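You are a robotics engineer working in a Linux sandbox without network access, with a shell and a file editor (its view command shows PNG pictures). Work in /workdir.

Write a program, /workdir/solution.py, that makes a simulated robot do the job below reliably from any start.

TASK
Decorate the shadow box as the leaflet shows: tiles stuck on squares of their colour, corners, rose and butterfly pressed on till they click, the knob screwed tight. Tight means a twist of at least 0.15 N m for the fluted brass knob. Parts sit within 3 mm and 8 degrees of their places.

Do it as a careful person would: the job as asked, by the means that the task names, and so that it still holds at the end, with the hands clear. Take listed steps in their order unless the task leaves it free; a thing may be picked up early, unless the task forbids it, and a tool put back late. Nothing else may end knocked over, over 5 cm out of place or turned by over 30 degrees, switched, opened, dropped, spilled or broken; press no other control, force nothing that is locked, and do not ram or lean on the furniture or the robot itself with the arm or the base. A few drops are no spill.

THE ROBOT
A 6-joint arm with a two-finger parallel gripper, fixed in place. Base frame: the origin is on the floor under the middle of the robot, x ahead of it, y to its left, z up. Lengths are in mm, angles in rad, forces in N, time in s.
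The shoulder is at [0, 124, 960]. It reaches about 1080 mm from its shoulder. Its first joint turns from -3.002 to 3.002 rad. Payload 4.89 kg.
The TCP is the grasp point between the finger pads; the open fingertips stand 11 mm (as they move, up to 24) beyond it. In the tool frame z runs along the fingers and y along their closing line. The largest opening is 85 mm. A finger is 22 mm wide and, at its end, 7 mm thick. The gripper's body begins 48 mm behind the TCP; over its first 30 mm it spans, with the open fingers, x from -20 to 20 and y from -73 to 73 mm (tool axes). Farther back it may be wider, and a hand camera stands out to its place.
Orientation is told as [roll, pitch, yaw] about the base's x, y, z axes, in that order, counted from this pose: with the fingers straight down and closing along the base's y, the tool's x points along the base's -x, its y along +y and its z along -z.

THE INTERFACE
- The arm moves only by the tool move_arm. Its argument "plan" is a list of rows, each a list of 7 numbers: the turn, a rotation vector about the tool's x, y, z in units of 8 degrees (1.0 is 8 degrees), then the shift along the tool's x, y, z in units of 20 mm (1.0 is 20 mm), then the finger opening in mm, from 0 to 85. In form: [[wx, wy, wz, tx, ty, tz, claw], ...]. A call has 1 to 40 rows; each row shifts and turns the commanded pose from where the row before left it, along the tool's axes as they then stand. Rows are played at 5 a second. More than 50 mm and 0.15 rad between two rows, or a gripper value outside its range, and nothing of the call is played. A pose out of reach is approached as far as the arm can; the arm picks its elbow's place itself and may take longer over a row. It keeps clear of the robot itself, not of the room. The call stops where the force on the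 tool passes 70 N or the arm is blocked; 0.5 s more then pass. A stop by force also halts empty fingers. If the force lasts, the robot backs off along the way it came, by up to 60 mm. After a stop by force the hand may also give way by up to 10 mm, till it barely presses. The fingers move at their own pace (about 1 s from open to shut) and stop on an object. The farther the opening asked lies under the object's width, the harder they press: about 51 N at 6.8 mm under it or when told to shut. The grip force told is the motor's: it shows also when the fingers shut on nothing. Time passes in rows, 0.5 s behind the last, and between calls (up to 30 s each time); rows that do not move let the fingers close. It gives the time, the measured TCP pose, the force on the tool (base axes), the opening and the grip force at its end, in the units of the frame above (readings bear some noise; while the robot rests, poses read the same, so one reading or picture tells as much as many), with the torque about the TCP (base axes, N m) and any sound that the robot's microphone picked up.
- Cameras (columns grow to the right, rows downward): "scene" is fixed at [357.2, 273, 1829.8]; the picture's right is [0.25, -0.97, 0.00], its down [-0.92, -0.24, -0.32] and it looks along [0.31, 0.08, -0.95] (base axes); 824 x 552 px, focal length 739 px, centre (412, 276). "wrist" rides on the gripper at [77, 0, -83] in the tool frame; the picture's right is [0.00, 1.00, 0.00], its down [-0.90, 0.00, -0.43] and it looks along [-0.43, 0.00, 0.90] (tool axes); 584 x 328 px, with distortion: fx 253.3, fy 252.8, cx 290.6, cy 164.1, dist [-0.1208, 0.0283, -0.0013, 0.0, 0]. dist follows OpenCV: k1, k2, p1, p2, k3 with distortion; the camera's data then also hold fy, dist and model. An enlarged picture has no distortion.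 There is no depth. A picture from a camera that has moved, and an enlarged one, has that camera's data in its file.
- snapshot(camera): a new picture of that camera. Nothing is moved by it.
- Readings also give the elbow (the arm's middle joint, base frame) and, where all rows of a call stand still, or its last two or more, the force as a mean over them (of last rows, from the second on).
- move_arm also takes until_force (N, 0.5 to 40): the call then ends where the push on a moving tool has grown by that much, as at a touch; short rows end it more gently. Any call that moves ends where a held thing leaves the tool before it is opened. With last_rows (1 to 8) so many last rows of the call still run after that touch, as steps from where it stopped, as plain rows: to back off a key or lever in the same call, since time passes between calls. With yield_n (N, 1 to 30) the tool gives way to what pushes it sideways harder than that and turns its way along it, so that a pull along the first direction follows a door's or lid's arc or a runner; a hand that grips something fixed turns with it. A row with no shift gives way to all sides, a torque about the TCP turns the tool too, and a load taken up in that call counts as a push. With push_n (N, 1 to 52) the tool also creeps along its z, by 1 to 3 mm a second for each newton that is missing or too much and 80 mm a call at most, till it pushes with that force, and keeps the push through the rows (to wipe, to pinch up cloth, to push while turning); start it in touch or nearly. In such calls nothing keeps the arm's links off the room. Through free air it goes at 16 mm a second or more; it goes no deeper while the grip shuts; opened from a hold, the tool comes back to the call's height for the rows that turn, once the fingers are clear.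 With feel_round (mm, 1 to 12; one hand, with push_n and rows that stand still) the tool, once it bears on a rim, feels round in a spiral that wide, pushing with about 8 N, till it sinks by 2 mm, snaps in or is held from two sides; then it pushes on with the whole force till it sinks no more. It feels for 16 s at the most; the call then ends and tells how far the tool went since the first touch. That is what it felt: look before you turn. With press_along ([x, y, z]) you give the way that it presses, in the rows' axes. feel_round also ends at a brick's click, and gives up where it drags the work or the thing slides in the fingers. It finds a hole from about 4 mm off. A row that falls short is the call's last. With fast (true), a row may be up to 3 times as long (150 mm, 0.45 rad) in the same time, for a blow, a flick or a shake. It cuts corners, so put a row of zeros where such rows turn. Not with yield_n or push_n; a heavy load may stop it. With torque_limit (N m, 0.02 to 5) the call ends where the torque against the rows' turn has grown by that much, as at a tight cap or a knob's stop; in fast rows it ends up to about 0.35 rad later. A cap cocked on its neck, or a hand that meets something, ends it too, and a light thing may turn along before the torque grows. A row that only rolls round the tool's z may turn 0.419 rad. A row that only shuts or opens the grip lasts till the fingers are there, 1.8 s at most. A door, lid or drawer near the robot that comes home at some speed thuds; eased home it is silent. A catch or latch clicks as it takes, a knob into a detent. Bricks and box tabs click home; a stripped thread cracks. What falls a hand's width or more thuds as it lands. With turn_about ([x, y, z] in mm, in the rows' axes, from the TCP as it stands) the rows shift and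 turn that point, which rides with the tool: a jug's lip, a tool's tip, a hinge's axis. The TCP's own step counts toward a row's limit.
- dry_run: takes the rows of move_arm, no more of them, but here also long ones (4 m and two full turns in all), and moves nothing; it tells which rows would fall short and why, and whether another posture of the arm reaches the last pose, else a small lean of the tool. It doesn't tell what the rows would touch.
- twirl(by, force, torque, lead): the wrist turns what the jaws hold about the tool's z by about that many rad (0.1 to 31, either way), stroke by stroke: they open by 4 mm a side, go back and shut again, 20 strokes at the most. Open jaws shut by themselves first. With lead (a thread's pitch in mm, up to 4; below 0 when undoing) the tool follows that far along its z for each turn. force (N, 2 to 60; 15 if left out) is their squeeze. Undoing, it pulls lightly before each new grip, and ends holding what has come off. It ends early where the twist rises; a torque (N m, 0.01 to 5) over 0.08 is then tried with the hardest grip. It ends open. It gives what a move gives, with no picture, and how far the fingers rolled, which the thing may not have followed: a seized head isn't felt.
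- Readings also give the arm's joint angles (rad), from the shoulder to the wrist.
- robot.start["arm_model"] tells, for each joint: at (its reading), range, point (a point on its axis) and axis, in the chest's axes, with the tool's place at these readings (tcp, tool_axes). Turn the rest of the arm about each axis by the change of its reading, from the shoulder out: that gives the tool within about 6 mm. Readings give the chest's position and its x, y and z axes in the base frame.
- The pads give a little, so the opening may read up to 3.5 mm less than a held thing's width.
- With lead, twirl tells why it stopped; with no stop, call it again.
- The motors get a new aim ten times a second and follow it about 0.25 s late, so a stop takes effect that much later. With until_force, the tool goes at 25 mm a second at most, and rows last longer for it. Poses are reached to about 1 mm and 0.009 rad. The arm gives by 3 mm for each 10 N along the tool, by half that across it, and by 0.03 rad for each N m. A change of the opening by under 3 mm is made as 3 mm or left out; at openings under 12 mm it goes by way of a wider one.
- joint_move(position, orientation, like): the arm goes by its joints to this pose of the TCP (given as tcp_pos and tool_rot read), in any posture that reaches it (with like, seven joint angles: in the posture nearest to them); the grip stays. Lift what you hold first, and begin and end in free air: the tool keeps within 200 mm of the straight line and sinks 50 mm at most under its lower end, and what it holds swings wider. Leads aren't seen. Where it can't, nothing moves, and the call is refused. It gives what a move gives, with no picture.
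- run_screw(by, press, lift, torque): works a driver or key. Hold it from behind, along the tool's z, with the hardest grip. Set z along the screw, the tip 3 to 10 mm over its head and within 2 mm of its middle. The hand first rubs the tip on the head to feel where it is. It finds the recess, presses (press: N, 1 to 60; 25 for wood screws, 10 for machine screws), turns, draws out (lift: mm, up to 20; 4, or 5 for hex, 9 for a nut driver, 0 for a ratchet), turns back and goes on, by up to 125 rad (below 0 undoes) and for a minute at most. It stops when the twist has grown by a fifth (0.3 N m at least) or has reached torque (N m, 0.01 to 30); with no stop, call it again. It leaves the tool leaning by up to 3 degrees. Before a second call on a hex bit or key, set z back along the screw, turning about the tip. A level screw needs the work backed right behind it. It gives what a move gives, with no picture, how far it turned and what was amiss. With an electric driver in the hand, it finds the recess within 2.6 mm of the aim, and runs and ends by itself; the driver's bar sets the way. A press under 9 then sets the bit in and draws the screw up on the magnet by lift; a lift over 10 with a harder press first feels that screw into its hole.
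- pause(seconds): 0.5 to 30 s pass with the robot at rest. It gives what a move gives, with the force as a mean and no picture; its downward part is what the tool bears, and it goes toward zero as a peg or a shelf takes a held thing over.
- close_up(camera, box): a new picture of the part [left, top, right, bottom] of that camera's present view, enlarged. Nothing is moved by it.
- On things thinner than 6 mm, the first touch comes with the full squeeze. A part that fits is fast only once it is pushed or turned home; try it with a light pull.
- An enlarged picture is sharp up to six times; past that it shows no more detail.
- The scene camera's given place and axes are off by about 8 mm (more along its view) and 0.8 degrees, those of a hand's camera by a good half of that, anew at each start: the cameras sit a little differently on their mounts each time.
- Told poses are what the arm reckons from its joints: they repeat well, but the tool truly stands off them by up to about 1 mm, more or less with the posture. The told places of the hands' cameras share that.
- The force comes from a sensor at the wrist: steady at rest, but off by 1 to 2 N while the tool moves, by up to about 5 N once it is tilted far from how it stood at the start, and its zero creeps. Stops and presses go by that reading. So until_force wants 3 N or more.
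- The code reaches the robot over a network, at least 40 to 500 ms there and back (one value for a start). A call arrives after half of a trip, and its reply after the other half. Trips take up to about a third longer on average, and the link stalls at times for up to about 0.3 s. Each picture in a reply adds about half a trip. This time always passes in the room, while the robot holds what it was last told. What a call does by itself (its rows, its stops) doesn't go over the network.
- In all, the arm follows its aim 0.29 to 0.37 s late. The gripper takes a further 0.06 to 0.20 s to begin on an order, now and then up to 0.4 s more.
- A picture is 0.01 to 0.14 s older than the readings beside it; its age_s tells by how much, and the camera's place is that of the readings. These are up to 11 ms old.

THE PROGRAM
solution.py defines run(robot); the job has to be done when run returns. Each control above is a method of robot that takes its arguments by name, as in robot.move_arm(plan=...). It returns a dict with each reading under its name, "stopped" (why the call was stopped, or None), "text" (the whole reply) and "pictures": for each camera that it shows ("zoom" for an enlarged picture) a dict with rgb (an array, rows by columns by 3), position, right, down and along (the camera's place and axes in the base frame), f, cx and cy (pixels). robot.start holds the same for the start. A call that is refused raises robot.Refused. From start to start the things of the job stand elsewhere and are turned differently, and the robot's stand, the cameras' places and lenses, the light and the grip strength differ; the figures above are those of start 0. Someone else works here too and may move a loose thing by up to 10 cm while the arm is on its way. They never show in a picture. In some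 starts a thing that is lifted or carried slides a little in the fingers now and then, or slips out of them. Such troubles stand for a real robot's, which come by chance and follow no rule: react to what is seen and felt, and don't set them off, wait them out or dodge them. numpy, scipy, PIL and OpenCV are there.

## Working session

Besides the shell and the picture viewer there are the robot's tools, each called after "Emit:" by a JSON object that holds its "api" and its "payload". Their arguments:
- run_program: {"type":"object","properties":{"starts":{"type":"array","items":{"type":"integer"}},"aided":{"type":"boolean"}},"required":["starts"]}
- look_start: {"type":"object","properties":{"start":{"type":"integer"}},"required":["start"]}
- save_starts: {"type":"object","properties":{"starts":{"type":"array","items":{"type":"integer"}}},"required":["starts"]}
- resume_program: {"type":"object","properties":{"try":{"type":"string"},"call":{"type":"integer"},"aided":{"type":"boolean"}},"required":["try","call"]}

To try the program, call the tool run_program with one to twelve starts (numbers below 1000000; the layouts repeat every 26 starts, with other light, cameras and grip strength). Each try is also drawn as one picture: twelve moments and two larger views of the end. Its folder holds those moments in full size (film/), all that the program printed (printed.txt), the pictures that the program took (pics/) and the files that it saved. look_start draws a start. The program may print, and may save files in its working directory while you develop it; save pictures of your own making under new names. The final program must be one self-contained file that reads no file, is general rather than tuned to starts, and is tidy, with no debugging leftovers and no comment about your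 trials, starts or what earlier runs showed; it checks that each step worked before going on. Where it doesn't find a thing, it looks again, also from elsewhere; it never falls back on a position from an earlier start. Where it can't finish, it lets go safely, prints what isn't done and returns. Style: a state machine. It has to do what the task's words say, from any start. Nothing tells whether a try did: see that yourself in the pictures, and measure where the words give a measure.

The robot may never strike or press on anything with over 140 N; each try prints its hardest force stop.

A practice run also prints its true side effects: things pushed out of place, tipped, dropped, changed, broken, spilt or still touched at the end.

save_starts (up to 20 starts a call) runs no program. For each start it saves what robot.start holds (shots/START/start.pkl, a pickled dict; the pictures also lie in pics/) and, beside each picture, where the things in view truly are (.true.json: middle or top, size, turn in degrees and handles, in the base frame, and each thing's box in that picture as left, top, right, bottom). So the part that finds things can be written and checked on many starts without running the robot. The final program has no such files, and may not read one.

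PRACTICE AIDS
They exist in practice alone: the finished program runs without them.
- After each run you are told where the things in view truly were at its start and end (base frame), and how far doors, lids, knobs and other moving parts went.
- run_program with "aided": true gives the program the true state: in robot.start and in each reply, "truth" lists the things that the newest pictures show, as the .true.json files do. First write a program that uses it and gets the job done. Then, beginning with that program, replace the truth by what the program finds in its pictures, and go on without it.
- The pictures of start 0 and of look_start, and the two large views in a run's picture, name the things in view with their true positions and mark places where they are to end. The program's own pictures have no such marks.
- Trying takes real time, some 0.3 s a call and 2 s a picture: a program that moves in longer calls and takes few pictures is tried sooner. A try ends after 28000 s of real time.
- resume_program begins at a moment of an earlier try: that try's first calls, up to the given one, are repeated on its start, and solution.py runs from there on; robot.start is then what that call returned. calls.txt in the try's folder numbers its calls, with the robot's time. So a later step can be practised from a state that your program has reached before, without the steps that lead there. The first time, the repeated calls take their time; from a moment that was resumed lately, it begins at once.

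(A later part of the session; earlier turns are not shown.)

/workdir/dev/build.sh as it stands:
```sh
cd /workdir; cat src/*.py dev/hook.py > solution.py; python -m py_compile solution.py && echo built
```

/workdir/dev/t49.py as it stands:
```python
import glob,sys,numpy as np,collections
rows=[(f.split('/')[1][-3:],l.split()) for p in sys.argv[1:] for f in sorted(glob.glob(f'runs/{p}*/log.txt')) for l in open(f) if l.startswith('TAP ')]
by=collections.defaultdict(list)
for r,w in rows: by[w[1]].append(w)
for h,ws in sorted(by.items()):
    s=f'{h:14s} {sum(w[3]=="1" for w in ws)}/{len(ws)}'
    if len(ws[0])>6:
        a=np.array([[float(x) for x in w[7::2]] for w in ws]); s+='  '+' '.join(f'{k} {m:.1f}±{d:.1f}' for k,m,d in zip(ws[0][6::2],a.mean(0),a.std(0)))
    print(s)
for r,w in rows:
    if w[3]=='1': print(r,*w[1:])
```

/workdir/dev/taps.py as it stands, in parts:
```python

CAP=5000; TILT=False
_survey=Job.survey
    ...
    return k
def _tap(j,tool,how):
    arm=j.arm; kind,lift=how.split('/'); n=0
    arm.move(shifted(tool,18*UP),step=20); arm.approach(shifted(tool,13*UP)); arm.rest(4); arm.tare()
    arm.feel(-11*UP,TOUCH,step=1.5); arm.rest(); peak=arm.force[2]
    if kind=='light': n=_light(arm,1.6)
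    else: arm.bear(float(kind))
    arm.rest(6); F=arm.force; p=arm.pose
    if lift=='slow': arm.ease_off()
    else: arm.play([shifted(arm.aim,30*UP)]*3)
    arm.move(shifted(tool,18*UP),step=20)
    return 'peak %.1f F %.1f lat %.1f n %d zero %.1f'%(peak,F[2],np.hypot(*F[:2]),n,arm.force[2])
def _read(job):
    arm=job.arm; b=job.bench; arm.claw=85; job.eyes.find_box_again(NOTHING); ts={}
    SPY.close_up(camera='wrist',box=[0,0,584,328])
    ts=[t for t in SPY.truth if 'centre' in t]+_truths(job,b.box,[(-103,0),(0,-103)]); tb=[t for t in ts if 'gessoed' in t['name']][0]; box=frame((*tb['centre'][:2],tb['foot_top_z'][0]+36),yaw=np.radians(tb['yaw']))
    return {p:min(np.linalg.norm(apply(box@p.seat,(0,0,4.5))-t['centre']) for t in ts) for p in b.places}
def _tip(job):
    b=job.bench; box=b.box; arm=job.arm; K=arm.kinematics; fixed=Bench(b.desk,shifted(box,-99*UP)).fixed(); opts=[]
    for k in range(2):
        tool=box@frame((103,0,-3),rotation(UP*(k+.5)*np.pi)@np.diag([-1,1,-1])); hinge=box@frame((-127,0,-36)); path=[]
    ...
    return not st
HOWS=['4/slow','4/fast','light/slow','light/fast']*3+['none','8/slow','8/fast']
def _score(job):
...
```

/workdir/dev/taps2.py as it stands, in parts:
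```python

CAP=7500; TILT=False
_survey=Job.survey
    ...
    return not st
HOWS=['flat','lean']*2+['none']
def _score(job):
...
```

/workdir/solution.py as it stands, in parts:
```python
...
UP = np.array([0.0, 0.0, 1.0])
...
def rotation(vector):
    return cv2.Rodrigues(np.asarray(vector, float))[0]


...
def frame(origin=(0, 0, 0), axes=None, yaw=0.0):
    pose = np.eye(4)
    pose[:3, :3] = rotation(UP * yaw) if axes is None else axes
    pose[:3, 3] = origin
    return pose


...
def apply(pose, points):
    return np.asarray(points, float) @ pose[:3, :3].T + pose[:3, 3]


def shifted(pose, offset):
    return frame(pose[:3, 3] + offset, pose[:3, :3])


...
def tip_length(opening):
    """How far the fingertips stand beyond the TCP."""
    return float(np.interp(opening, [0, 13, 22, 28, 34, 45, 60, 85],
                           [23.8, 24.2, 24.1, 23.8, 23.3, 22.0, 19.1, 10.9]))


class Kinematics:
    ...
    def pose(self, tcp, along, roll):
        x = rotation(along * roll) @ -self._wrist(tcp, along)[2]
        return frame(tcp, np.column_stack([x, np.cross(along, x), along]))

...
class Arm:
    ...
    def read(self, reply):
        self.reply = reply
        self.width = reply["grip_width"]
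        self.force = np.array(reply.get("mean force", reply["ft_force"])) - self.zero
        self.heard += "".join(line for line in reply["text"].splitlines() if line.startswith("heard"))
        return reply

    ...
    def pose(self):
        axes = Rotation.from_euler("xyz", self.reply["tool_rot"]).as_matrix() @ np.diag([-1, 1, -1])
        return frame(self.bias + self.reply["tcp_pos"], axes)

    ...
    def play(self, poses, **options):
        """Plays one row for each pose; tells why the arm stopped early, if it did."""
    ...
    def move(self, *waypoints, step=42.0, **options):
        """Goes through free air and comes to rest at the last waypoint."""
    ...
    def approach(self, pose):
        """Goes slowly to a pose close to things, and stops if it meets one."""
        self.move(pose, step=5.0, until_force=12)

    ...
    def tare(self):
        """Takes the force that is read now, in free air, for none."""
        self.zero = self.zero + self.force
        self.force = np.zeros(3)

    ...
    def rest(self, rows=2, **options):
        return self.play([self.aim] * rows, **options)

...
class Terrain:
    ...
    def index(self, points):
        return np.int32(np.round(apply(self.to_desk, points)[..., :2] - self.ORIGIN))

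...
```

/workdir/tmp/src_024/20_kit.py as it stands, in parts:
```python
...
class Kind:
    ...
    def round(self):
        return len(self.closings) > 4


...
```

Emit:
{"api": "run_program", "payload": {"starts": [324,325,328,329,330,331,332,333,334,338], "aided": true}}

```text
start 324: the program ran to its end; ended at 5001 s after 2600 calls; force stops 0; side effects: sb tile3 on the floor; sb tile7 on the floor; sb tile1 broken; picture: runs/061_start324/film.png
truly, at the start (base frame, mm): gessoed shadow box middle [570.0, 409.0, 758.0], turned -7.0 degrees; teal pearl tile middle [611.0, 230.0, 739.0], turned -140.0 degrees; pink pearl tile middle [698.0, 232.0, 739.0], turned 12.0 degrees; teal pearl tile middle [653.0, 23.0, 743.0], turned 14.0 degrees; pink pearl tile middle [728.0, 64.0, 743.0], turned -18.0 degrees; teal pearl tile middle [611.0, 51.0, 743.0], turned 94.0 degrees; pink pearl tile middle [604.0, 118.0, 743.0], turned -117.0 degrees; teal pearl tile middle [464.0, 178.0, 743.0], turned -119.0 degrees; pink pearl tile middle [678.0, 162.0, 743.0], turned -69.0 degrees; teal pearl tile middle [705.0, 13.0, 740.0], turned -103.0 degrees; pink pearl tile middle [495.0, 34.0, 743.0], turned 162.0 degrees; filigree corner middle [617.0, 840.0, 736.0], turned -3.0 degrees; filigree corner middle [467.0, 725.0, 744.0], turned 170.0 degrees; filigree corner middle [454.0, 636.0, 746.0], turned -50.0 degrees; filigree corner middle [543.0, 663.0, 744.0], turned 180.0 degrees; brass keyhole trim middle [782.0, 743.0, 734.0], turned 141.0 degrees
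truly, at the end (base frame, mm): gessoed shadow box middle [561.0, 419.0, 758.0], turned -12.0 degrees; teal pearl tile middle [473.0, 501.0, 770.0], turned 168.0 degrees; pink pearl tile middle [-8800.0, 896.0, -59996.0], turned -47.0 degrees; teal pearl tile middle [460.0, 441.0, 770.0], turned 78.0 degrees; pink pearl tile middle [261.0, 361.0, 4.0], turned 126.0 degrees; teal pearl tile middle [511.0, 325.0, 771.0], turned 78.0 degrees; pink pearl tile middle [540.0, 319.0, 770.0], turned -102.0 degrees; teal pearl tile middle [562.0, 314.0, 770.0], turned -102.0 degrees; teal pearl tile middle [448.0, 381.0, 771.0], turned 78.0 degrees; pink pearl tile middle [599.0, 307.0, 770.0], turned 168.0 degrees; filigree corner middle [617.0, 840.0, 736.0], turned -3.0 degrees; filigree corner middle [467.0, 725.0, 744.0], turned 170.0 degrees; filigree corner middle [454.0, 636.0, 746.0], turned -50.0 degrees; filigree corner middle [543.0, 663.0, 744.0], turned 180.0 degrees; brass keyhole trim middle [782.0, 743.0, 734.0], turned 141.0 degrees; fluted brass knob middle [537.0, 831.0, 746.0], turned 146.0 degrees
The box is decorated.

start 325: the program ran to its end; ended at 5146 s after 3038 calls; force stops 0; side effects: sb tile2 on the floor; picture: runs/061_start325/film.png
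truly, at the start (base frame, mm): gessoed shadow box middle [657.0, -82.0, 758.0], turned -2.0 degrees; teal pearl tile middle [720.0, -288.0, 743.0], turned -116.0 degrees; pink pearl tile middle [661.0, -323.0, 743.0], turned 152.0 degrees; teal pearl tile middle [822.0, -485.0, 740.0], turned -61.0 degrees; pink pearl tile middle [599.0, -444.0, 743.0], turned 5.0 degrees; teal pearl tile middle [808.0, -397.0, 743.0], turned 59.0 degrees; pink pearl tile middle [836.0, -353.0, 740.0], turned -71.0 degrees; teal pearl tile middle [792.0, -312.0, 743.0], turned -154.0 degrees; pink pearl tile middle [538.0, -413.0, 738.0], turned 170.0 degrees; teal pearl tile middle [716.0, -403.0, 743.0], turned 53.0 degrees; pink pearl tile middle [604.0, -383.0, 743.0], turned -30.0 degrees; filigree corner middle [552.0, 271.0, 746.0], turned -2.0 degrees; filigree corner middle [728.0, 324.0, 736.0], turned 96.0 degrees; filigree corner middle [627.0, 245.0, 744.0], turned 161.0 degrees; filigree corner middle [542.0, 146.0, 742.0], turned 26.0 degrees; brass keyhole trim middle [758.0, 130.0, 742.0], turned 40.0 degrees
truly, at the end (base frame, mm): gessoed shadow box middle [636.0, -73.0, 758.0], turned -4.0 degrees; teal pearl tile middle [658.0, -177.0, 771.0], turned -94.0 degrees; pink pearl tile middle [535.0, -35.0, 771.0], turned 176.0 degrees; pink pearl tile middle [688.0, -180.0, 771.0], turned 86.0 degrees; teal pearl tile middle [534.0, -65.0, 770.0], turned -4.0 degrees; pink pearl tile middle [621.0, -175.0, 770.0], turned -94.0 degrees; teal pearl tile middle [599.0, -173.0, 770.0], turned 176.0 degrees; pink pearl tile middle [568.0, -171.0, 770.0], turned 176.0 degrees; teal pearl tile middle [528.0, -125.0, 770.0], turned 86.0 degrees; pink pearl tile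 middle [530.0, -96.0, 770.0], turned -94.0 degrees; filigree corner middle [552.0, 271.0, 746.0], turned -2.0 degrees; filigree corner middle [728.0, 324.0, 736.0], turned 96.0 degrees; filigree corner middle [627.0, 245.0, 744.0], turned 161.0 degrees; filigree corner middle [542.0, 146.0, 742.0], turned 26.0 degrees; brass keyhole trim middle [758.0, 130.0, 742.0], turned 40.0 degrees; fluted brass knob middle [635.0, 140.0, 754.0], turned 147.0 degrees
The box is decorated.

start 328: the program ran to its end; ended at 5027 s after 2952 calls; force stops 0; side effects: none; picture: runs/061_start328/film.png
truly, at the start (base frame, mm): gessoed shadow box middle [562.0, 362.0, 758.0], turned -86.0 degrees; teal pearl tile middle [507.0, 173.0, 742.0], turned 57.0 degrees; pink pearl tile middle [624.0, 185.0, 734.0], turned 102.0 degrees; teal pearl tile middle [684.0, 74.0, 743.0], turned -40.0 degrees; pink pearl tile middle [706.0, -25.0, 743.0], turned 87.0 degrees; teal pearl tile middle [737.0, 26.0, 740.0], turned 100.0 degrees; pink pearl tile middle [490.0, 54.0, 743.0], turned -95.0 degrees; teal pearl tile middle [443.0, 56.0, 740.0], turned -152.0 degrees; pink pearl tile middle [441.0, 139.0, 739.0], turned 54.0 degrees; teal pearl tile middle [637.0, -39.0, 739.0], turned 150.0 degrees; pink pearl tile middle [564.0, -46.0, 734.0], turned 61.0 degrees; filigree corner middle [428.0, 739.0, 737.0], turned 87.0 degrees; filigree corner middle [469.0, 664.0, 744.0], turned -141.0 degrees; filigree corner middle [623.0, 782.0, 736.0], turned 59.0 degrees; filigree corner middle [643.0, 557.0, 744.0], turned -97.0 degrees; brass keyhole trim middle [799.0, 672.0, 734.0], turned 43.0 degrees
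truly, at the end (base frame, mm): gessoed shadow box middle [553.0, 387.0, 758.0], turned -83.0 degrees; teal pearl tile middle [540.0, 490.0, 770.0], turned 8.0 degrees; pink pearl tile middle [458.0, 315.0, 770.0], turned -173.0 degrees; teal pearl tile middle [601.0, 497.0, 770.0], turned 7.0 degrees; pink pearl tile middle [450.0, 374.0, 770.0], turned 97.0 degrees; teal pearl tile middle [455.0, 343.0, 770.0], turned -173.0 degrees; pink pearl tile middle [510.0, 485.0, 770.0], turned -83.0 degrees; teal pearl tile middle [447.0, 405.0, 771.0], turned -83.0 degrees; pink pearl tile middle [444.0, 434.0, 770.0], turned 97.0 degrees; teal pearl tile middle [480.0, 482.0, 770.0], turned 97.0 degrees; pink pearl tile middle [570.0, 494.0, 770.0], turned 7.0 degrees; filigree corner middle [427.0, 740.0, 737.0], turned 91.0 degrees; filigree corner middle [470.0, 667.0, 744.0], turned -139.0 degrees; filigree corner middle [623.0, 782.0, 736.0], turned 59.0 degrees; filigree corner middle [646.0, 565.0, 744.0], turned -95.0 degrees; brass keyhole trim middle [799.0, 672.0, 734.0], turned 43.0 degrees
The box is decorated.

start 329: the program ran to its end; ended at 5259 s after 3032 calls; force stops 0; side effects: none; picture: runs/061_start329/film.png
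truly, at the start (base frame, mm): gessoed shadow box middle [545.0, -325.0, 758.0], turned -136.0 degrees; teal pearl tile middle [480.0, -502.0, 734.0], turned -54.0 degrees; pink pearl tile middle [262.0, -440.0, 741.0], turned -76.0 degrees; teal pearl tile middle [425.0, -620.0, 743.0], turned 151.0 degrees; pink pearl tile middle [335.0, -604.0, 743.0], turned 148.0 degrees; teal pearl tile middle [275.0, -566.0, 743.0], turned 139.0 degrees; pink pearl tile middle [287.0, -482.0, 743.0], turned 171.0 degrees; teal pearl tile middle [409.0, -480.0, 743.0], turned -112.0 degrees; pink pearl tile middle [362.0, -450.0, 743.0], turned 152.0 degrees; teal pearl tile middle [223.0, -503.0, 743.0], turned 180.0 degrees; pink pearl tile middle [419.0, -675.0, 743.0], turned 14.0 degrees; filigree corner middle [696.0, -22.0, 744.0], turned 122.0 degrees; filigree corner middle [807.0, 2.0, 736.0], turned -155.0 degrees; filigree corner middle [889.0, -76.0, 736.0], turned 139.0 degrees; filigree corner middle [749.0, -90.0, 744.0], turned -14.0 degrees; brass keyhole trim middle [855.0, -258.0, 741.0], turned 144.0 degrees
truly, at the end (base frame, mm): gessoed shadow box middle [554.0, -306.0, 758.0], turned -130.0 degrees; teal pearl tile middle [666.0, -266.0, 770.0], turned 49.0 degrees; pink pearl tile middle [437.0, -285.0, 770.0], turned -130.0 degrees; teal pearl tile middle [616.0, -139.0, 749.0], turned 148.0 degrees; pink pearl tile middle [645.0, -246.0, 770.0], turned 140.0 degrees; teal pearl tile middle [621.0, -227.0, 771.0], turned 139.0 degrees; pink pearl tile middle [475.0, -240.0, 770.0], turned 140.0 degrees; teal pearl tile middle [495.0, -216.0, 771.0], turned -131.0 degrees; pink pearl tile middle [515.0, -192.0, 770.0], turned -130.0 degrees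; teal pearl tile middle [457.0, -262.0, 771.0], turned -130.0 degrees; pink pearl tile middle [599.0, -208.0, 770.0], turned 50.0 degrees; filigree corner middle [696.0, -22.0, 744.0], turned 122.0 degrees; filigree corner middle [807.0, 2.0, 736.0], turned -155.0 degrees; filigree corner middle [889.0, -76.0, 736.0], turned 139.0 degrees; filigree corner middle [749.0, -90.0, 744.0], turned -14.0 degrees; brass keyhole trim middle [855.0, -258.0, 741.0], turned 144.0 degrees
The box is decorated.

start 330: the program ran to its end; ended at 5158 s after 3089 calls; force stops 0; side effects: none; picture: runs/061_start330/film.png
truly, at the start (base frame, mm): gessoed shadow box middle [564.0, 405.0, 758.0], turned -89.0 degrees; teal pearl tile middle [437.0, 90.0, 738.0], turned -173.0 degrees; pink pearl tile middle [438.0, 206.0, 739.0], turned 30.0 degrees; teal pearl tile middle [653.0, 73.0, 743.0], turned -140.0 degrees; pink pearl tile middle [717.0, 104.0, 743.0], turned -65.0 degrees; teal pearl tile middle [627.0, 14.0, 740.0], turned -55.0 degrees; pink pearl tile middle [668.0, 141.0, 743.0], turned -50.0 degrees; teal pearl tile middle [614.0, 224.0, 741.0], turned 169.0 degrees; pink pearl tile middle [577.0, 164.0, 743.0], turned 55.0 degrees; teal pearl tile middle [490.0, 82.0, 743.0], turned 173.0 degrees; pink pearl tile middle [532.0, 124.0, 743.0], turned -81.0 degrees; filigree corner middle [444.0, 662.0, 744.0], turned 88.0 degrees; filigree corner middle [631.0, 648.0, 744.0], turned 129.0 degrees; filigree corner middle [488.0, 816.0, 736.0], turned -156.0 degrees; filigree corner middle [574.0, 766.0, 744.0], turned -98.0 degrees; brass keyhole trim middle [745.0, 682.0, 740.0], turned -5.0 degrees
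truly, at the end (base frame, mm): gessoed shadow box middle [560.0, 417.0, 758.0], turned -88.0 degrees; teal pearl tile middle [456.0, 444.0, 770.0], turned -89.0 degrees; pink pearl tile middle [456.0, 474.0, 770.0], turned 2.0 degrees; teal pearl tile middle [617.0, 522.0, 770.0], turned -88.0 degrees; pink pearl tile middle [458.0, 354.0, 770.0], turned 2.0 degrees; teal pearl tile middle [557.0, 521.0, 770.0], turned 1.0 degrees; pink pearl tile middle [457.0, 415.0, 770.0], turned 2.0 degrees; teal pearl tile middle [490.0, 559.0, 735.0], turned 92.0 degrees; pink pearl tile middle [586.0, 583.0, 742.0], turned -89.0 degrees; teal pearl tile middle [459.0, 384.0, 770.0], turned -178.0 degrees; pink pearl tile middle [540.0, 583.0, 742.0], turned 76.0 degrees; filigree corner middle [444.0, 662.0, 744.0], turned 88.0 degrees; filigree corner middle [631.0, 648.0, 744.0], turned 129.0 degrees; filigree corner middle [488.0, 816.0, 736.0], turned -156.0 degrees; filigree corner middle [574.0, 766.0, 744.0], turned -98.0 degrees; brass keyhole trim middle [745.0, 682.0, 740.0], turned -5.0 degrees
AIM: the teal tile has slid in the fingers
The box is decorated.

start 331: the program ran to its end; ended at 5290 s after 2994 calls; force stops 0; side effects: sb tile7 broken; picture: runs/061_start331/film.png
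truly, at the start (base frame, mm): gessoed shadow box middle [515.0, 382.0, 758.0], turned -9.0 degrees; teal pearl tile middle [641.0, 195.0, 743.0], turned -86.0 degrees; pink pearl tile middle [384.0, 158.0, 734.0], turned 178.0 degrees; teal pearl tile middle [665.0, 58.0, 743.0], turned -101.0 degrees; pink pearl tile middle [424.0, 105.0, 743.0], turned 142.0 degrees; teal pearl tile middle [700.0, 140.0, 734.0], turned 124.0 degrees; pink pearl tile middle [538.0, 137.0, 743.0], turned -168.0 degrees; teal pearl tile middle [549.0, 200.0, 743.0], turned -60.0 degrees; pink pearl tile middle [467.0, 208.0, 743.0], turned 9.0 degrees; teal pearl tile middle [647.0, 127.0, 743.0], turned -27.0 degrees; pink pearl tile middle [548.0, 37.0, 743.0], turned 101.0 degrees; filigree corner middle [419.0, 718.0, 744.0], turned 60.0 degrees; filigree corner middle [395.0, 615.0, 744.0], turned 169.0 degrees; filigree corner middle [572.0, 738.0, 744.0], turned -40.0 degrees; filigree corner middle [487.0, 834.0, 736.0], turned 50.0 degrees; brass keyhole trim middle [645.0, 680.0, 742.0], turned -90.0 degrees
truly, at the end (base frame, mm): gessoed shadow box middle [479.0, 377.0, 758.0], turned -6.0 degrees; teal pearl tile middle [438.0, 276.0, 770.0], turned -96.0 degrees; pink pearl tile middle [379.0, 417.0, 771.0], turned -96.0 degrees; teal pearl tile middle [377.0, 387.0, 771.0], turned -6.0 degrees; pink pearl tile middle [528.0, 267.0, 771.0], turned 174.0 degrees; teal pearl tile middle [383.0, 447.0, 770.0], turned 175.0 degrees; pink pearl tile middle [468.0, 274.0, 771.0], turned 174.0 degrees; teal pearl tile middle [498.0, 272.0, 771.0], turned -96.0 degrees; pink pearl tile middle [-8851.0, 6896.0, -60000.0], turned -31.0 degrees; teal pearl tile middle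 [371.0, 328.0, 770.0], turned -5.0 degrees; pink pearl tile middle [409.0, 280.0, 770.0], turned 84.0 degrees; filigree corner middle [419.0, 718.0, 744.0], turned 60.0 degrees; filigree corner middle [395.0, 615.0, 744.0], turned 169.0 degrees; filigree corner middle [572.0, 738.0, 744.0], turned -40.0 degrees; filigree corner middle [487.0, 834.0, 736.0], turned 50.0 degrees; brass keyhole trim middle [645.0, 680.0, 742.0], turned -90.0 degrees
The box is decorated.

start 332: the program ran to its end; ended at 5140 s after 2778 calls; force stops 0; side effects: none; picture: runs/061_start332/film.png
truly, at the start (base frame, mm): gessoed shadow box middle [558.0, 392.0, 758.0], turned -91.0 degrees; teal pearl tile middle [506.0, 215.0, 743.0], turned -175.0 degrees; pink pearl tile middle [573.0, 215.0, 743.0], turned 64.0 degrees; teal pearl tile middle [641.0, 114.0, 743.0], turned 156.0 degrees; pink pearl tile middle [710.0, 135.0, 743.0], turned -37.0 degrees; teal pearl tile middle [467.0, 67.0, 743.0], turned -95.0 degrees; pink pearl tile middle [594.0, 40.0, 743.0], turned -161.0 degrees; teal pearl tile middle [482.0, 173.0, 743.0], turned -1.0 degrees; pink pearl tile middle [618.0, 219.0, 743.0], turned -62.0 degrees; teal pearl tile middle [590.0, 87.0, 743.0], turned -90.0 degrees; pink pearl tile middle [514.0, 3.0, 734.0], turned 170.0 degrees; filigree corner middle [461.0, 671.0, 744.0], turned -38.0 degrees; filigree corner middle [463.0, 830.0, 736.0], turned 66.0 degrees; filigree corner middle [545.0, 835.0, 736.0], turned 75.0 degrees; filigree corner middle [543.0, 663.0, 744.0], turned 180.0 degrees; brass keyhole trim middle [740.0, 726.0, 740.0], turned 117.0 degrees
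truly, at the end (base frame, mm): gessoed shadow box middle [551.0, 413.0, 758.0], turned -89.0 degrees; teal pearl tile middle [489.0, 515.0, 770.0], turned -179.0 degrees; pink pearl tile middle [449.0, 410.0, 770.0], turned 92.0 degrees; teal pearl tile middle [549.0, 516.0, 770.0], turned -178.0 degrees; pink pearl tile middle [579.0, 516.0, 771.0], turned 2.0 degrees; teal pearl tile middle [448.0, 440.0, 771.0], turned 2.0 degrees; pink pearl tile middle [519.0, 515.0, 771.0], turned -178.0 degrees; teal pearl tile middle [449.0, 380.0, 771.0], turned 92.0 degrees; pink pearl tile middle [450.0, 351.0, 771.0], turned -89.0 degrees; teal pearl tile middle [609.0, 517.0, 771.0], turned -89.0 degrees; pink pearl tile middle [447.0, 470.0, 771.0], turned -89.0 degrees; filigree corner middle [461.0, 671.0, 744.0], turned -38.0 degrees; filigree corner middle [463.0, 830.0, 736.0], turned 66.0 degrees; filigree corner middle [545.0, 835.0, 736.0], turned 75.0 degrees; filigree corner middle [543.0, 663.0, 744.0], turned 180.0 degrees; brass keyhole trim middle [740.0, 726.0, 740.0], turned 117.0 degrees
The box is decorated.

start 333: the program ran to its end; ended at 5084 s after 2904 calls; force stops 0; side effects: none; picture: runs/061_start333/film.png
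truly, at the start (base frame, mm): gessoed shadow box middle [619.0, 154.0, 758.0], turned -85.0 degrees; teal pearl tile middle [491.0, -198.0, 739.0], turned 170.0 degrees; pink pearl tile middle [611.0, -50.0, 743.0], turned -80.0 degrees; teal pearl tile middle [556.0, -199.0, 743.0], turned -68.0 degrees; pink pearl tile middle [735.0, -108.0, 743.0], turned -98.0 degrees; teal pearl tile middle [788.0, -167.0, 740.0], turned -59.0 degrees; pink pearl tile middle [746.0, -228.0, 743.0], turned 39.0 degrees; teal pearl tile middle [492.0, -85.0, 740.0], turned -56.0 degrees; pink pearl tile middle [680.0, -22.0, 739.0], turned -92.0 degrees; teal pearl tile middle [625.0, -238.0, 740.0], turned 139.0 degrees; pink pearl tile middle [549.0, -249.0, 734.0], turned -16.0 degrees; filigree corner middle [480.0, 447.0, 740.0], turned 106.0 degrees; filigree corner middle [582.0, 578.0, 736.0], turned 145.0 degrees; filigree corner middle [675.0, 528.0, 745.0], turned -138.0 degrees; filigree corner middle [589.0, 416.0, 744.0], turned -57.0 degrees; brass keyhole trim middle [847.0, 479.0, 734.0], turned 14.0 degrees
truly, at the end (base frame, mm): gessoed shadow box middle [616.0, 166.0, 758.0], turned -84.0 degrees; teal pearl tile middle [518.0, 126.0, 770.0], turned 95.0 degrees; pink pearl tile middle [636.0, 271.0, 771.0], turned -84.0 degrees; teal pearl tile middle [511.0, 186.0, 770.0], turned 6.0 degrees; pink pearl tile middle [577.0, 265.0, 770.0], turned -84.0 degrees; teal pearl tile middle [600.0, 336.0, 742.0], turned 119.0 degrees; pink pearl tile middle [515.0, 155.0, 770.0], turned 6.0 degrees; teal pearl tile middle [657.0, 328.0, 740.0], turned 90.0 degrees; pink pearl tile middle [508.0, 215.0, 770.0], turned 96.0 degrees; teal pearl tile middle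 [546.0, 263.0, 770.0], turned -174.0 degrees; pink pearl tile middle [520.0, 97.0, 770.0], turned 95.0 degrees; filigree corner middle [480.0, 448.0, 739.0], turned 107.0 degrees; filigree corner middle [582.0, 578.0, 736.0], turned 145.0 degrees; filigree corner middle [675.0, 531.0, 745.0], turned -138.0 degrees; filigree corner middle [588.0, 418.0, 744.0], turned -57.0 degrees; brass keyhole trim middle [847.0, 479.0, 734.0], turned 14.0 degrees
CHECK: the teal tile does not sit in its place
The box is decorated.

start 334: the program ran to its end; ended at 5358 s after 2960 calls; force stops 0; side effects: none; picture: runs/061_start334/film.png
truly, at the start (base frame, mm): gessoed shadow box middle [513.0, 438.0, 758.0], turned -88.0 degrees; teal pearl tile middle [472.0, 262.0, 743.0], turned -27.0 degrees; pink pearl tile middle [407.0, 233.0, 743.0], turned -2.0 degrees; teal pearl tile middle [642.0, 142.0, 743.0], turned 3.0 degrees; pink pearl tile middle [510.0, 79.0, 743.0], turned 162.0 degrees; teal pearl tile middle [672.0, 192.0, 743.0], turned 91.0 degrees; pink pearl tile middle [642.0, 83.0, 743.0], turned 86.0 degrees; teal pearl tile middle [447.0, 220.0, 743.0], turned 26.0 degrees; pink pearl tile middle [389.0, 168.0, 734.0], turned -90.0 degrees; teal pearl tile middle [627.0, 186.0, 743.0], turned -20.0 degrees; pink pearl tile middle [593.0, 59.0, 739.0], turned 14.0 degrees; filigree corner middle [435.0, 785.0, 744.0], turned -90.0 degrees; filigree corner middle [498.0, 667.0, 744.0], turned 48.0 degrees; filigree corner middle [440.0, 878.0, 736.0], turned -77.0 degrees; filigree corner middle [530.0, 764.0, 744.0], turned 119.0 degrees; brass keyhole trim middle [672.0, 779.0, 742.0], turned 104.0 degrees
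truly, at the end (base frame, mm): gessoed shadow box middle [507.0, 450.0, 758.0], turned -85.0 degrees; teal pearl tile middle [558.0, 558.0, 770.0], turned 5.0 degrees; pink pearl tile middle [411.0, 381.0, 770.0], turned 5.0 degrees; teal pearl tile middle [439.0, 547.0, 771.0], turned 5.0 degrees; pink pearl tile middle [404.0, 440.0, 770.0], turned -175.0 degrees; teal pearl tile middle [498.0, 553.0, 770.0], turned 95.0 degrees; pink pearl tile middle [529.0, 618.0, 734.0], turned -86.0 degrees; teal pearl tile middle [407.0, 411.0, 771.0], turned 95.0 degrees; pink pearl tile middle [468.0, 550.0, 770.0], turned -85.0 degrees; teal pearl tile middle [401.0, 470.0, 771.0], turned 95.0 degrees; pink pearl tile middle [400.0, 500.0, 770.0], turned 95.0 degrees; filigree corner middle [435.0, 785.0, 744.0], turned -90.0 degrees; filigree corner middle [498.0, 667.0, 744.0], turned 48.0 degrees; filigree corner middle [440.0, 878.0, 736.0], turned -77.0 degrees; filigree corner middle [530.0, 764.0, 744.0], turned 119.0 degrees; brass keyhole trim middle [672.0, 779.0, 742.0], turned 104.0 degrees
The box is decorated.

start 338: the program ran to its end; ended at 5136 s after 3005 calls; force stops 0; side effects: none; picture: runs/061_start338/film.png
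truly, at the start (base frame, mm): gessoed shadow box middle [673.0, 339.0, 758.0], turned -92.0 degrees; teal pearl tile middle [536.0, 57.0, 734.0], turned -75.0 degrees; pink pearl tile middle [779.0, 154.0, 743.0], turned 111.0 degrees; teal pearl tile middle [611.0, 66.0, 743.0], turned 127.0 degrees; pink pearl tile middle [810.0, -17.0, 743.0], turned -69.0 degrees; teal pearl tile middle [790.0, 66.0, 743.0], turned -69.0 degrees; pink pearl tile middle [614.0, 10.0, 743.0], turned 95.0 degrees; teal pearl tile middle [679.0, 167.0, 743.0], turned 75.0 degrees; pink pearl tile middle [788.0, 110.0, 743.0], turned 36.0 degrees; teal pearl tile middle [674.0, 81.0, 743.0], turned 56.0 degrees; pink pearl tile middle [768.0, -45.0, 738.0], turned 151.0 degrees; filigree corner middle [615.0, 559.0, 744.0], turned -60.0 degrees; filigree corner middle [606.0, 664.0, 744.0], turned 151.0 degrees; filigree corner middle [741.0, 772.0, 736.0], turned -137.0 degrees; filigree corner middle [559.0, 753.0, 737.0], turned 26.0 degrees; brass keyhole trim middle [795.0, 630.0, 742.0], turned -90.0 degrees
truly, at the end (base frame, mm): gessoed shadow box middle [671.0, 365.0, 758.0], turned -89.0 degrees; teal pearl tile middle [567.0, 333.0, 770.0], turned 1.0 degrees; pink pearl tile middle [700.0, 469.0, 770.0], turned 91.0 degrees; teal pearl tile middle [728.0, 470.0, 770.0], turned 91.0 degrees; pink pearl tile middle [592.0, 522.0, 739.0], turned -90.0 degrees; teal pearl tile middle [670.0, 469.0, 770.0], turned -89.0 degrees; pink pearl tile middle [569.0, 365.0, 770.0], turned 91.0 degrees; teal pearl tile middle [567.0, 395.0, 770.0], turned -179.0 degrees; pink pearl tile middle [569.0, 305.0, 771.0], turned 1.0 degrees; teal pearl tile middle [608.0, 467.0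, 770.0], turned 91.0 degrees; pink pearl tile middle [640.0, 468.0, 770.0], turned 91.0 degrees; filigree corner middle [615.0, 559.0, 744.0], turned -59.0 degrees; filigree corner middle [606.0, 664.0, 744.0], turned 151.0 degrees; filigree corner middle [741.0, 772.0, 736.0], turned -137.0 degrees; filigree corner middle [559.0, 753.0, 737.0], turned 26.0 degrees; brass keyhole trim middle [795.0, 630.0, 742.0], turned -90.0 degrees
CHECK: the pink tile does not sit in its place
The box is decorated.
```

```bash
cd /workdir; python dev/t49.py 061; grep -c SLIPPED runs/061*/log.txt | tr '\n' ' '; grep -hE "Error|Setback" runs/061*/log.txt | cut -c1-150 | head
```

```text
4/fast         3/306  peak 0.1±0.4 F 3.8±1.0 lat 0.8±0.5 n 0.0±0.0 zero -0.1±0.3
4/slow         3/311  peak 0.1±0.3 F 3.7±0.9 lat 0.7±0.4 n 0.0±0.0 zero -0.5±0.4
8/fast         1/107  peak 0.1±0.4 F 7.6±0.6 lat 1.7±0.4 n 0.0±0.0 zero -0.1±0.3
8/slow         4/108  peak 0.0±0.3 F 7.6±0.6 lat 1.7±0.4 n 0.0±0.0 zero -0.4±0.4
light/fast     2/300  peak 0.1±0.4 F 1.5±0.9 lat 0.5±0.3 n 8.4±2.7 zero -0.1±0.4
light/slow     2/360  peak 0.0±0.4 F 1.6±0.9 lat 0.5±0.3 n 8.5±2.7 zero -0.5±0.4
none           0/104
placed         0/100
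324 4/slow 3 1 d 29 peak -0.1 F 5.0 lat 1.0 n 0 zero -0.7
324 4/slow 5 1 d 31 peak 0.1 F 2.9 lat 0.6 n 0 zero -0.8
324 4/fast 8 1 d 6 peak 0.1 F 2.9 lat 0.3 n 0 zero 0.0
324 8/slow 1 1 d 30 peak -0.1 F 6.8 lat 1.3 n 0 zero -1.0
325 light/fast 4 1 d 29 peak 0.0 F 1.2 lat 0.8 n 7 zero -0.6
325 8/fast 7 1 d 7 peak 0.5 F 7.8 lat 1.4 n 0 zero 0.3
329 4/fast 0 1 d 30 peak 0.1 F 3.2 lat 0.5 n 0 zero -0.2
330 4/slow 0 1 d 31 peak -0.3 F 4.0 lat 1.4 n 0 zero -0.4
330 light/slow 1 1 d 30 peak -0.5 F 2.2 lat 0.9 n 8 zero -0.4
330 8/slow 3 1 d 29 peak 0.2 F 8.4 lat 1.1 n 0 zero -0.4
331 4/fast 1 1 d 29 peak -0.4 F 4.7 lat 1.5 n 0 zero -0.1
333 8/slow 2 1 d 30 peak 0.7 F 7.9 lat 1.7 n 0 zero -0.6
333 8/slow 4 1 d 31 peak -0.6 F 8.0 lat 2.3 n 0 zero -1.3
334 light/fast 3 1 d 30 peak 0.0 F 0.3 lat 0.7 n 11 zero 0.4
338 light/slow 5 1 d 29 peak -0.0 F 1.6 lat 0.5 n 9 zero -0.4
runs/061_start324/log.txt:3 runs/061_start325/log.txt:1 runs/061_start328/log.txt:1 runs/061_start329/log.txt:0 runs/061_start330/log.txt:1 runs/061_start331/log.txt:3 runs/061_start332/log.txt:0 runs/061_start333/log.txt:0 runs/061_start334/log.txt:0 runs/061_start338/log.txt:1   !! aim Setback('the teal tile has slid in the fingers') w 21.9
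  !! check Setback('the teal tile does not sit in its place') w 70.5
  !! check Setback('the pink tile does not sit in its place') w 69.9
```

```bash
cd /workdir; python - <<'E'
s=open('dev/taps.py').read()
a=s.index("def _tap(j"); b=s.index("def _read(")
s=s[:a]+'''def _tap(j,tool,how):
    arm=j.arm
    if how=='lean':
        tip=apply(tool,tip_length(0)*UP); opts=[]
        for sg in (1,-1):
            t=tool@frame(axes=rotation((0,0.2*sg,0))); t=shifted(t,tip-apply(t,(-11*sg,0,tip_length(0)))); opts.append(t)
        tool=max(opts,key=arm.kinematics.slack)
    arm.move(shifted(tool,18*UP),step=20); top=None
    for n in range(1,6):
        arm.approach(shifted(tool,3*UP) if top is None else shifted(tool,(top+1.2+0.2*n)*UP)); arm.tare()
        for k in range(26):
            arm.play([shifted(arm.aim,-0.25*UP)]*3)
            if arm.force[2]>0.9: break
        arm.rest(3); F=arm.force; top=arm.pose[2,3]-tool[2,3]
        arm.play([shifted(arm.aim,8*UP)]*3)
        if F[2]<1.9: break
    z=arm.force[2]; arm.move(shifted(tool,18*UP),step=20)
    return 'top %.1f F %.1f lat %.1f n %d k %d zero %.1f'%(top,F[2],np.hypot(*F[:2]),n,k,z)
'''+s[b:]
s=s.replace("HOWS=['4/slow','4/fast','light/slow','light/fast']*3+['none','8/slow','8/fast']","HOWS=['flat','lean']*2+['none']").replace("CAP=5000","CAP=7500")
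open('dev/taps2.py','w').write(s)
E
sh dev/build.sh; cat dev/taps2.py >> solution.py; python -m py_compile solution.py; python -c "
import numpy as np
from scipy.spatial.transform import Rotation as R
# tool z down: the tip end at x=-11*sg must be the lower one
for sg in (1,-1):
    A=np.diag([-1,1,-1])@R.from_rotvec((0,0.2*sg,0)).as_matrix(); print([(x,(A@[x,0,24])[2].round(1)) for x in (-11*sg,11*sg)])"
```

```text
built
[(-11, np.float64(-25.7)), (11, np.float64(-21.3))]
[(11, np.float64(-25.7)), (-11, np.float64(-21.3))]
```

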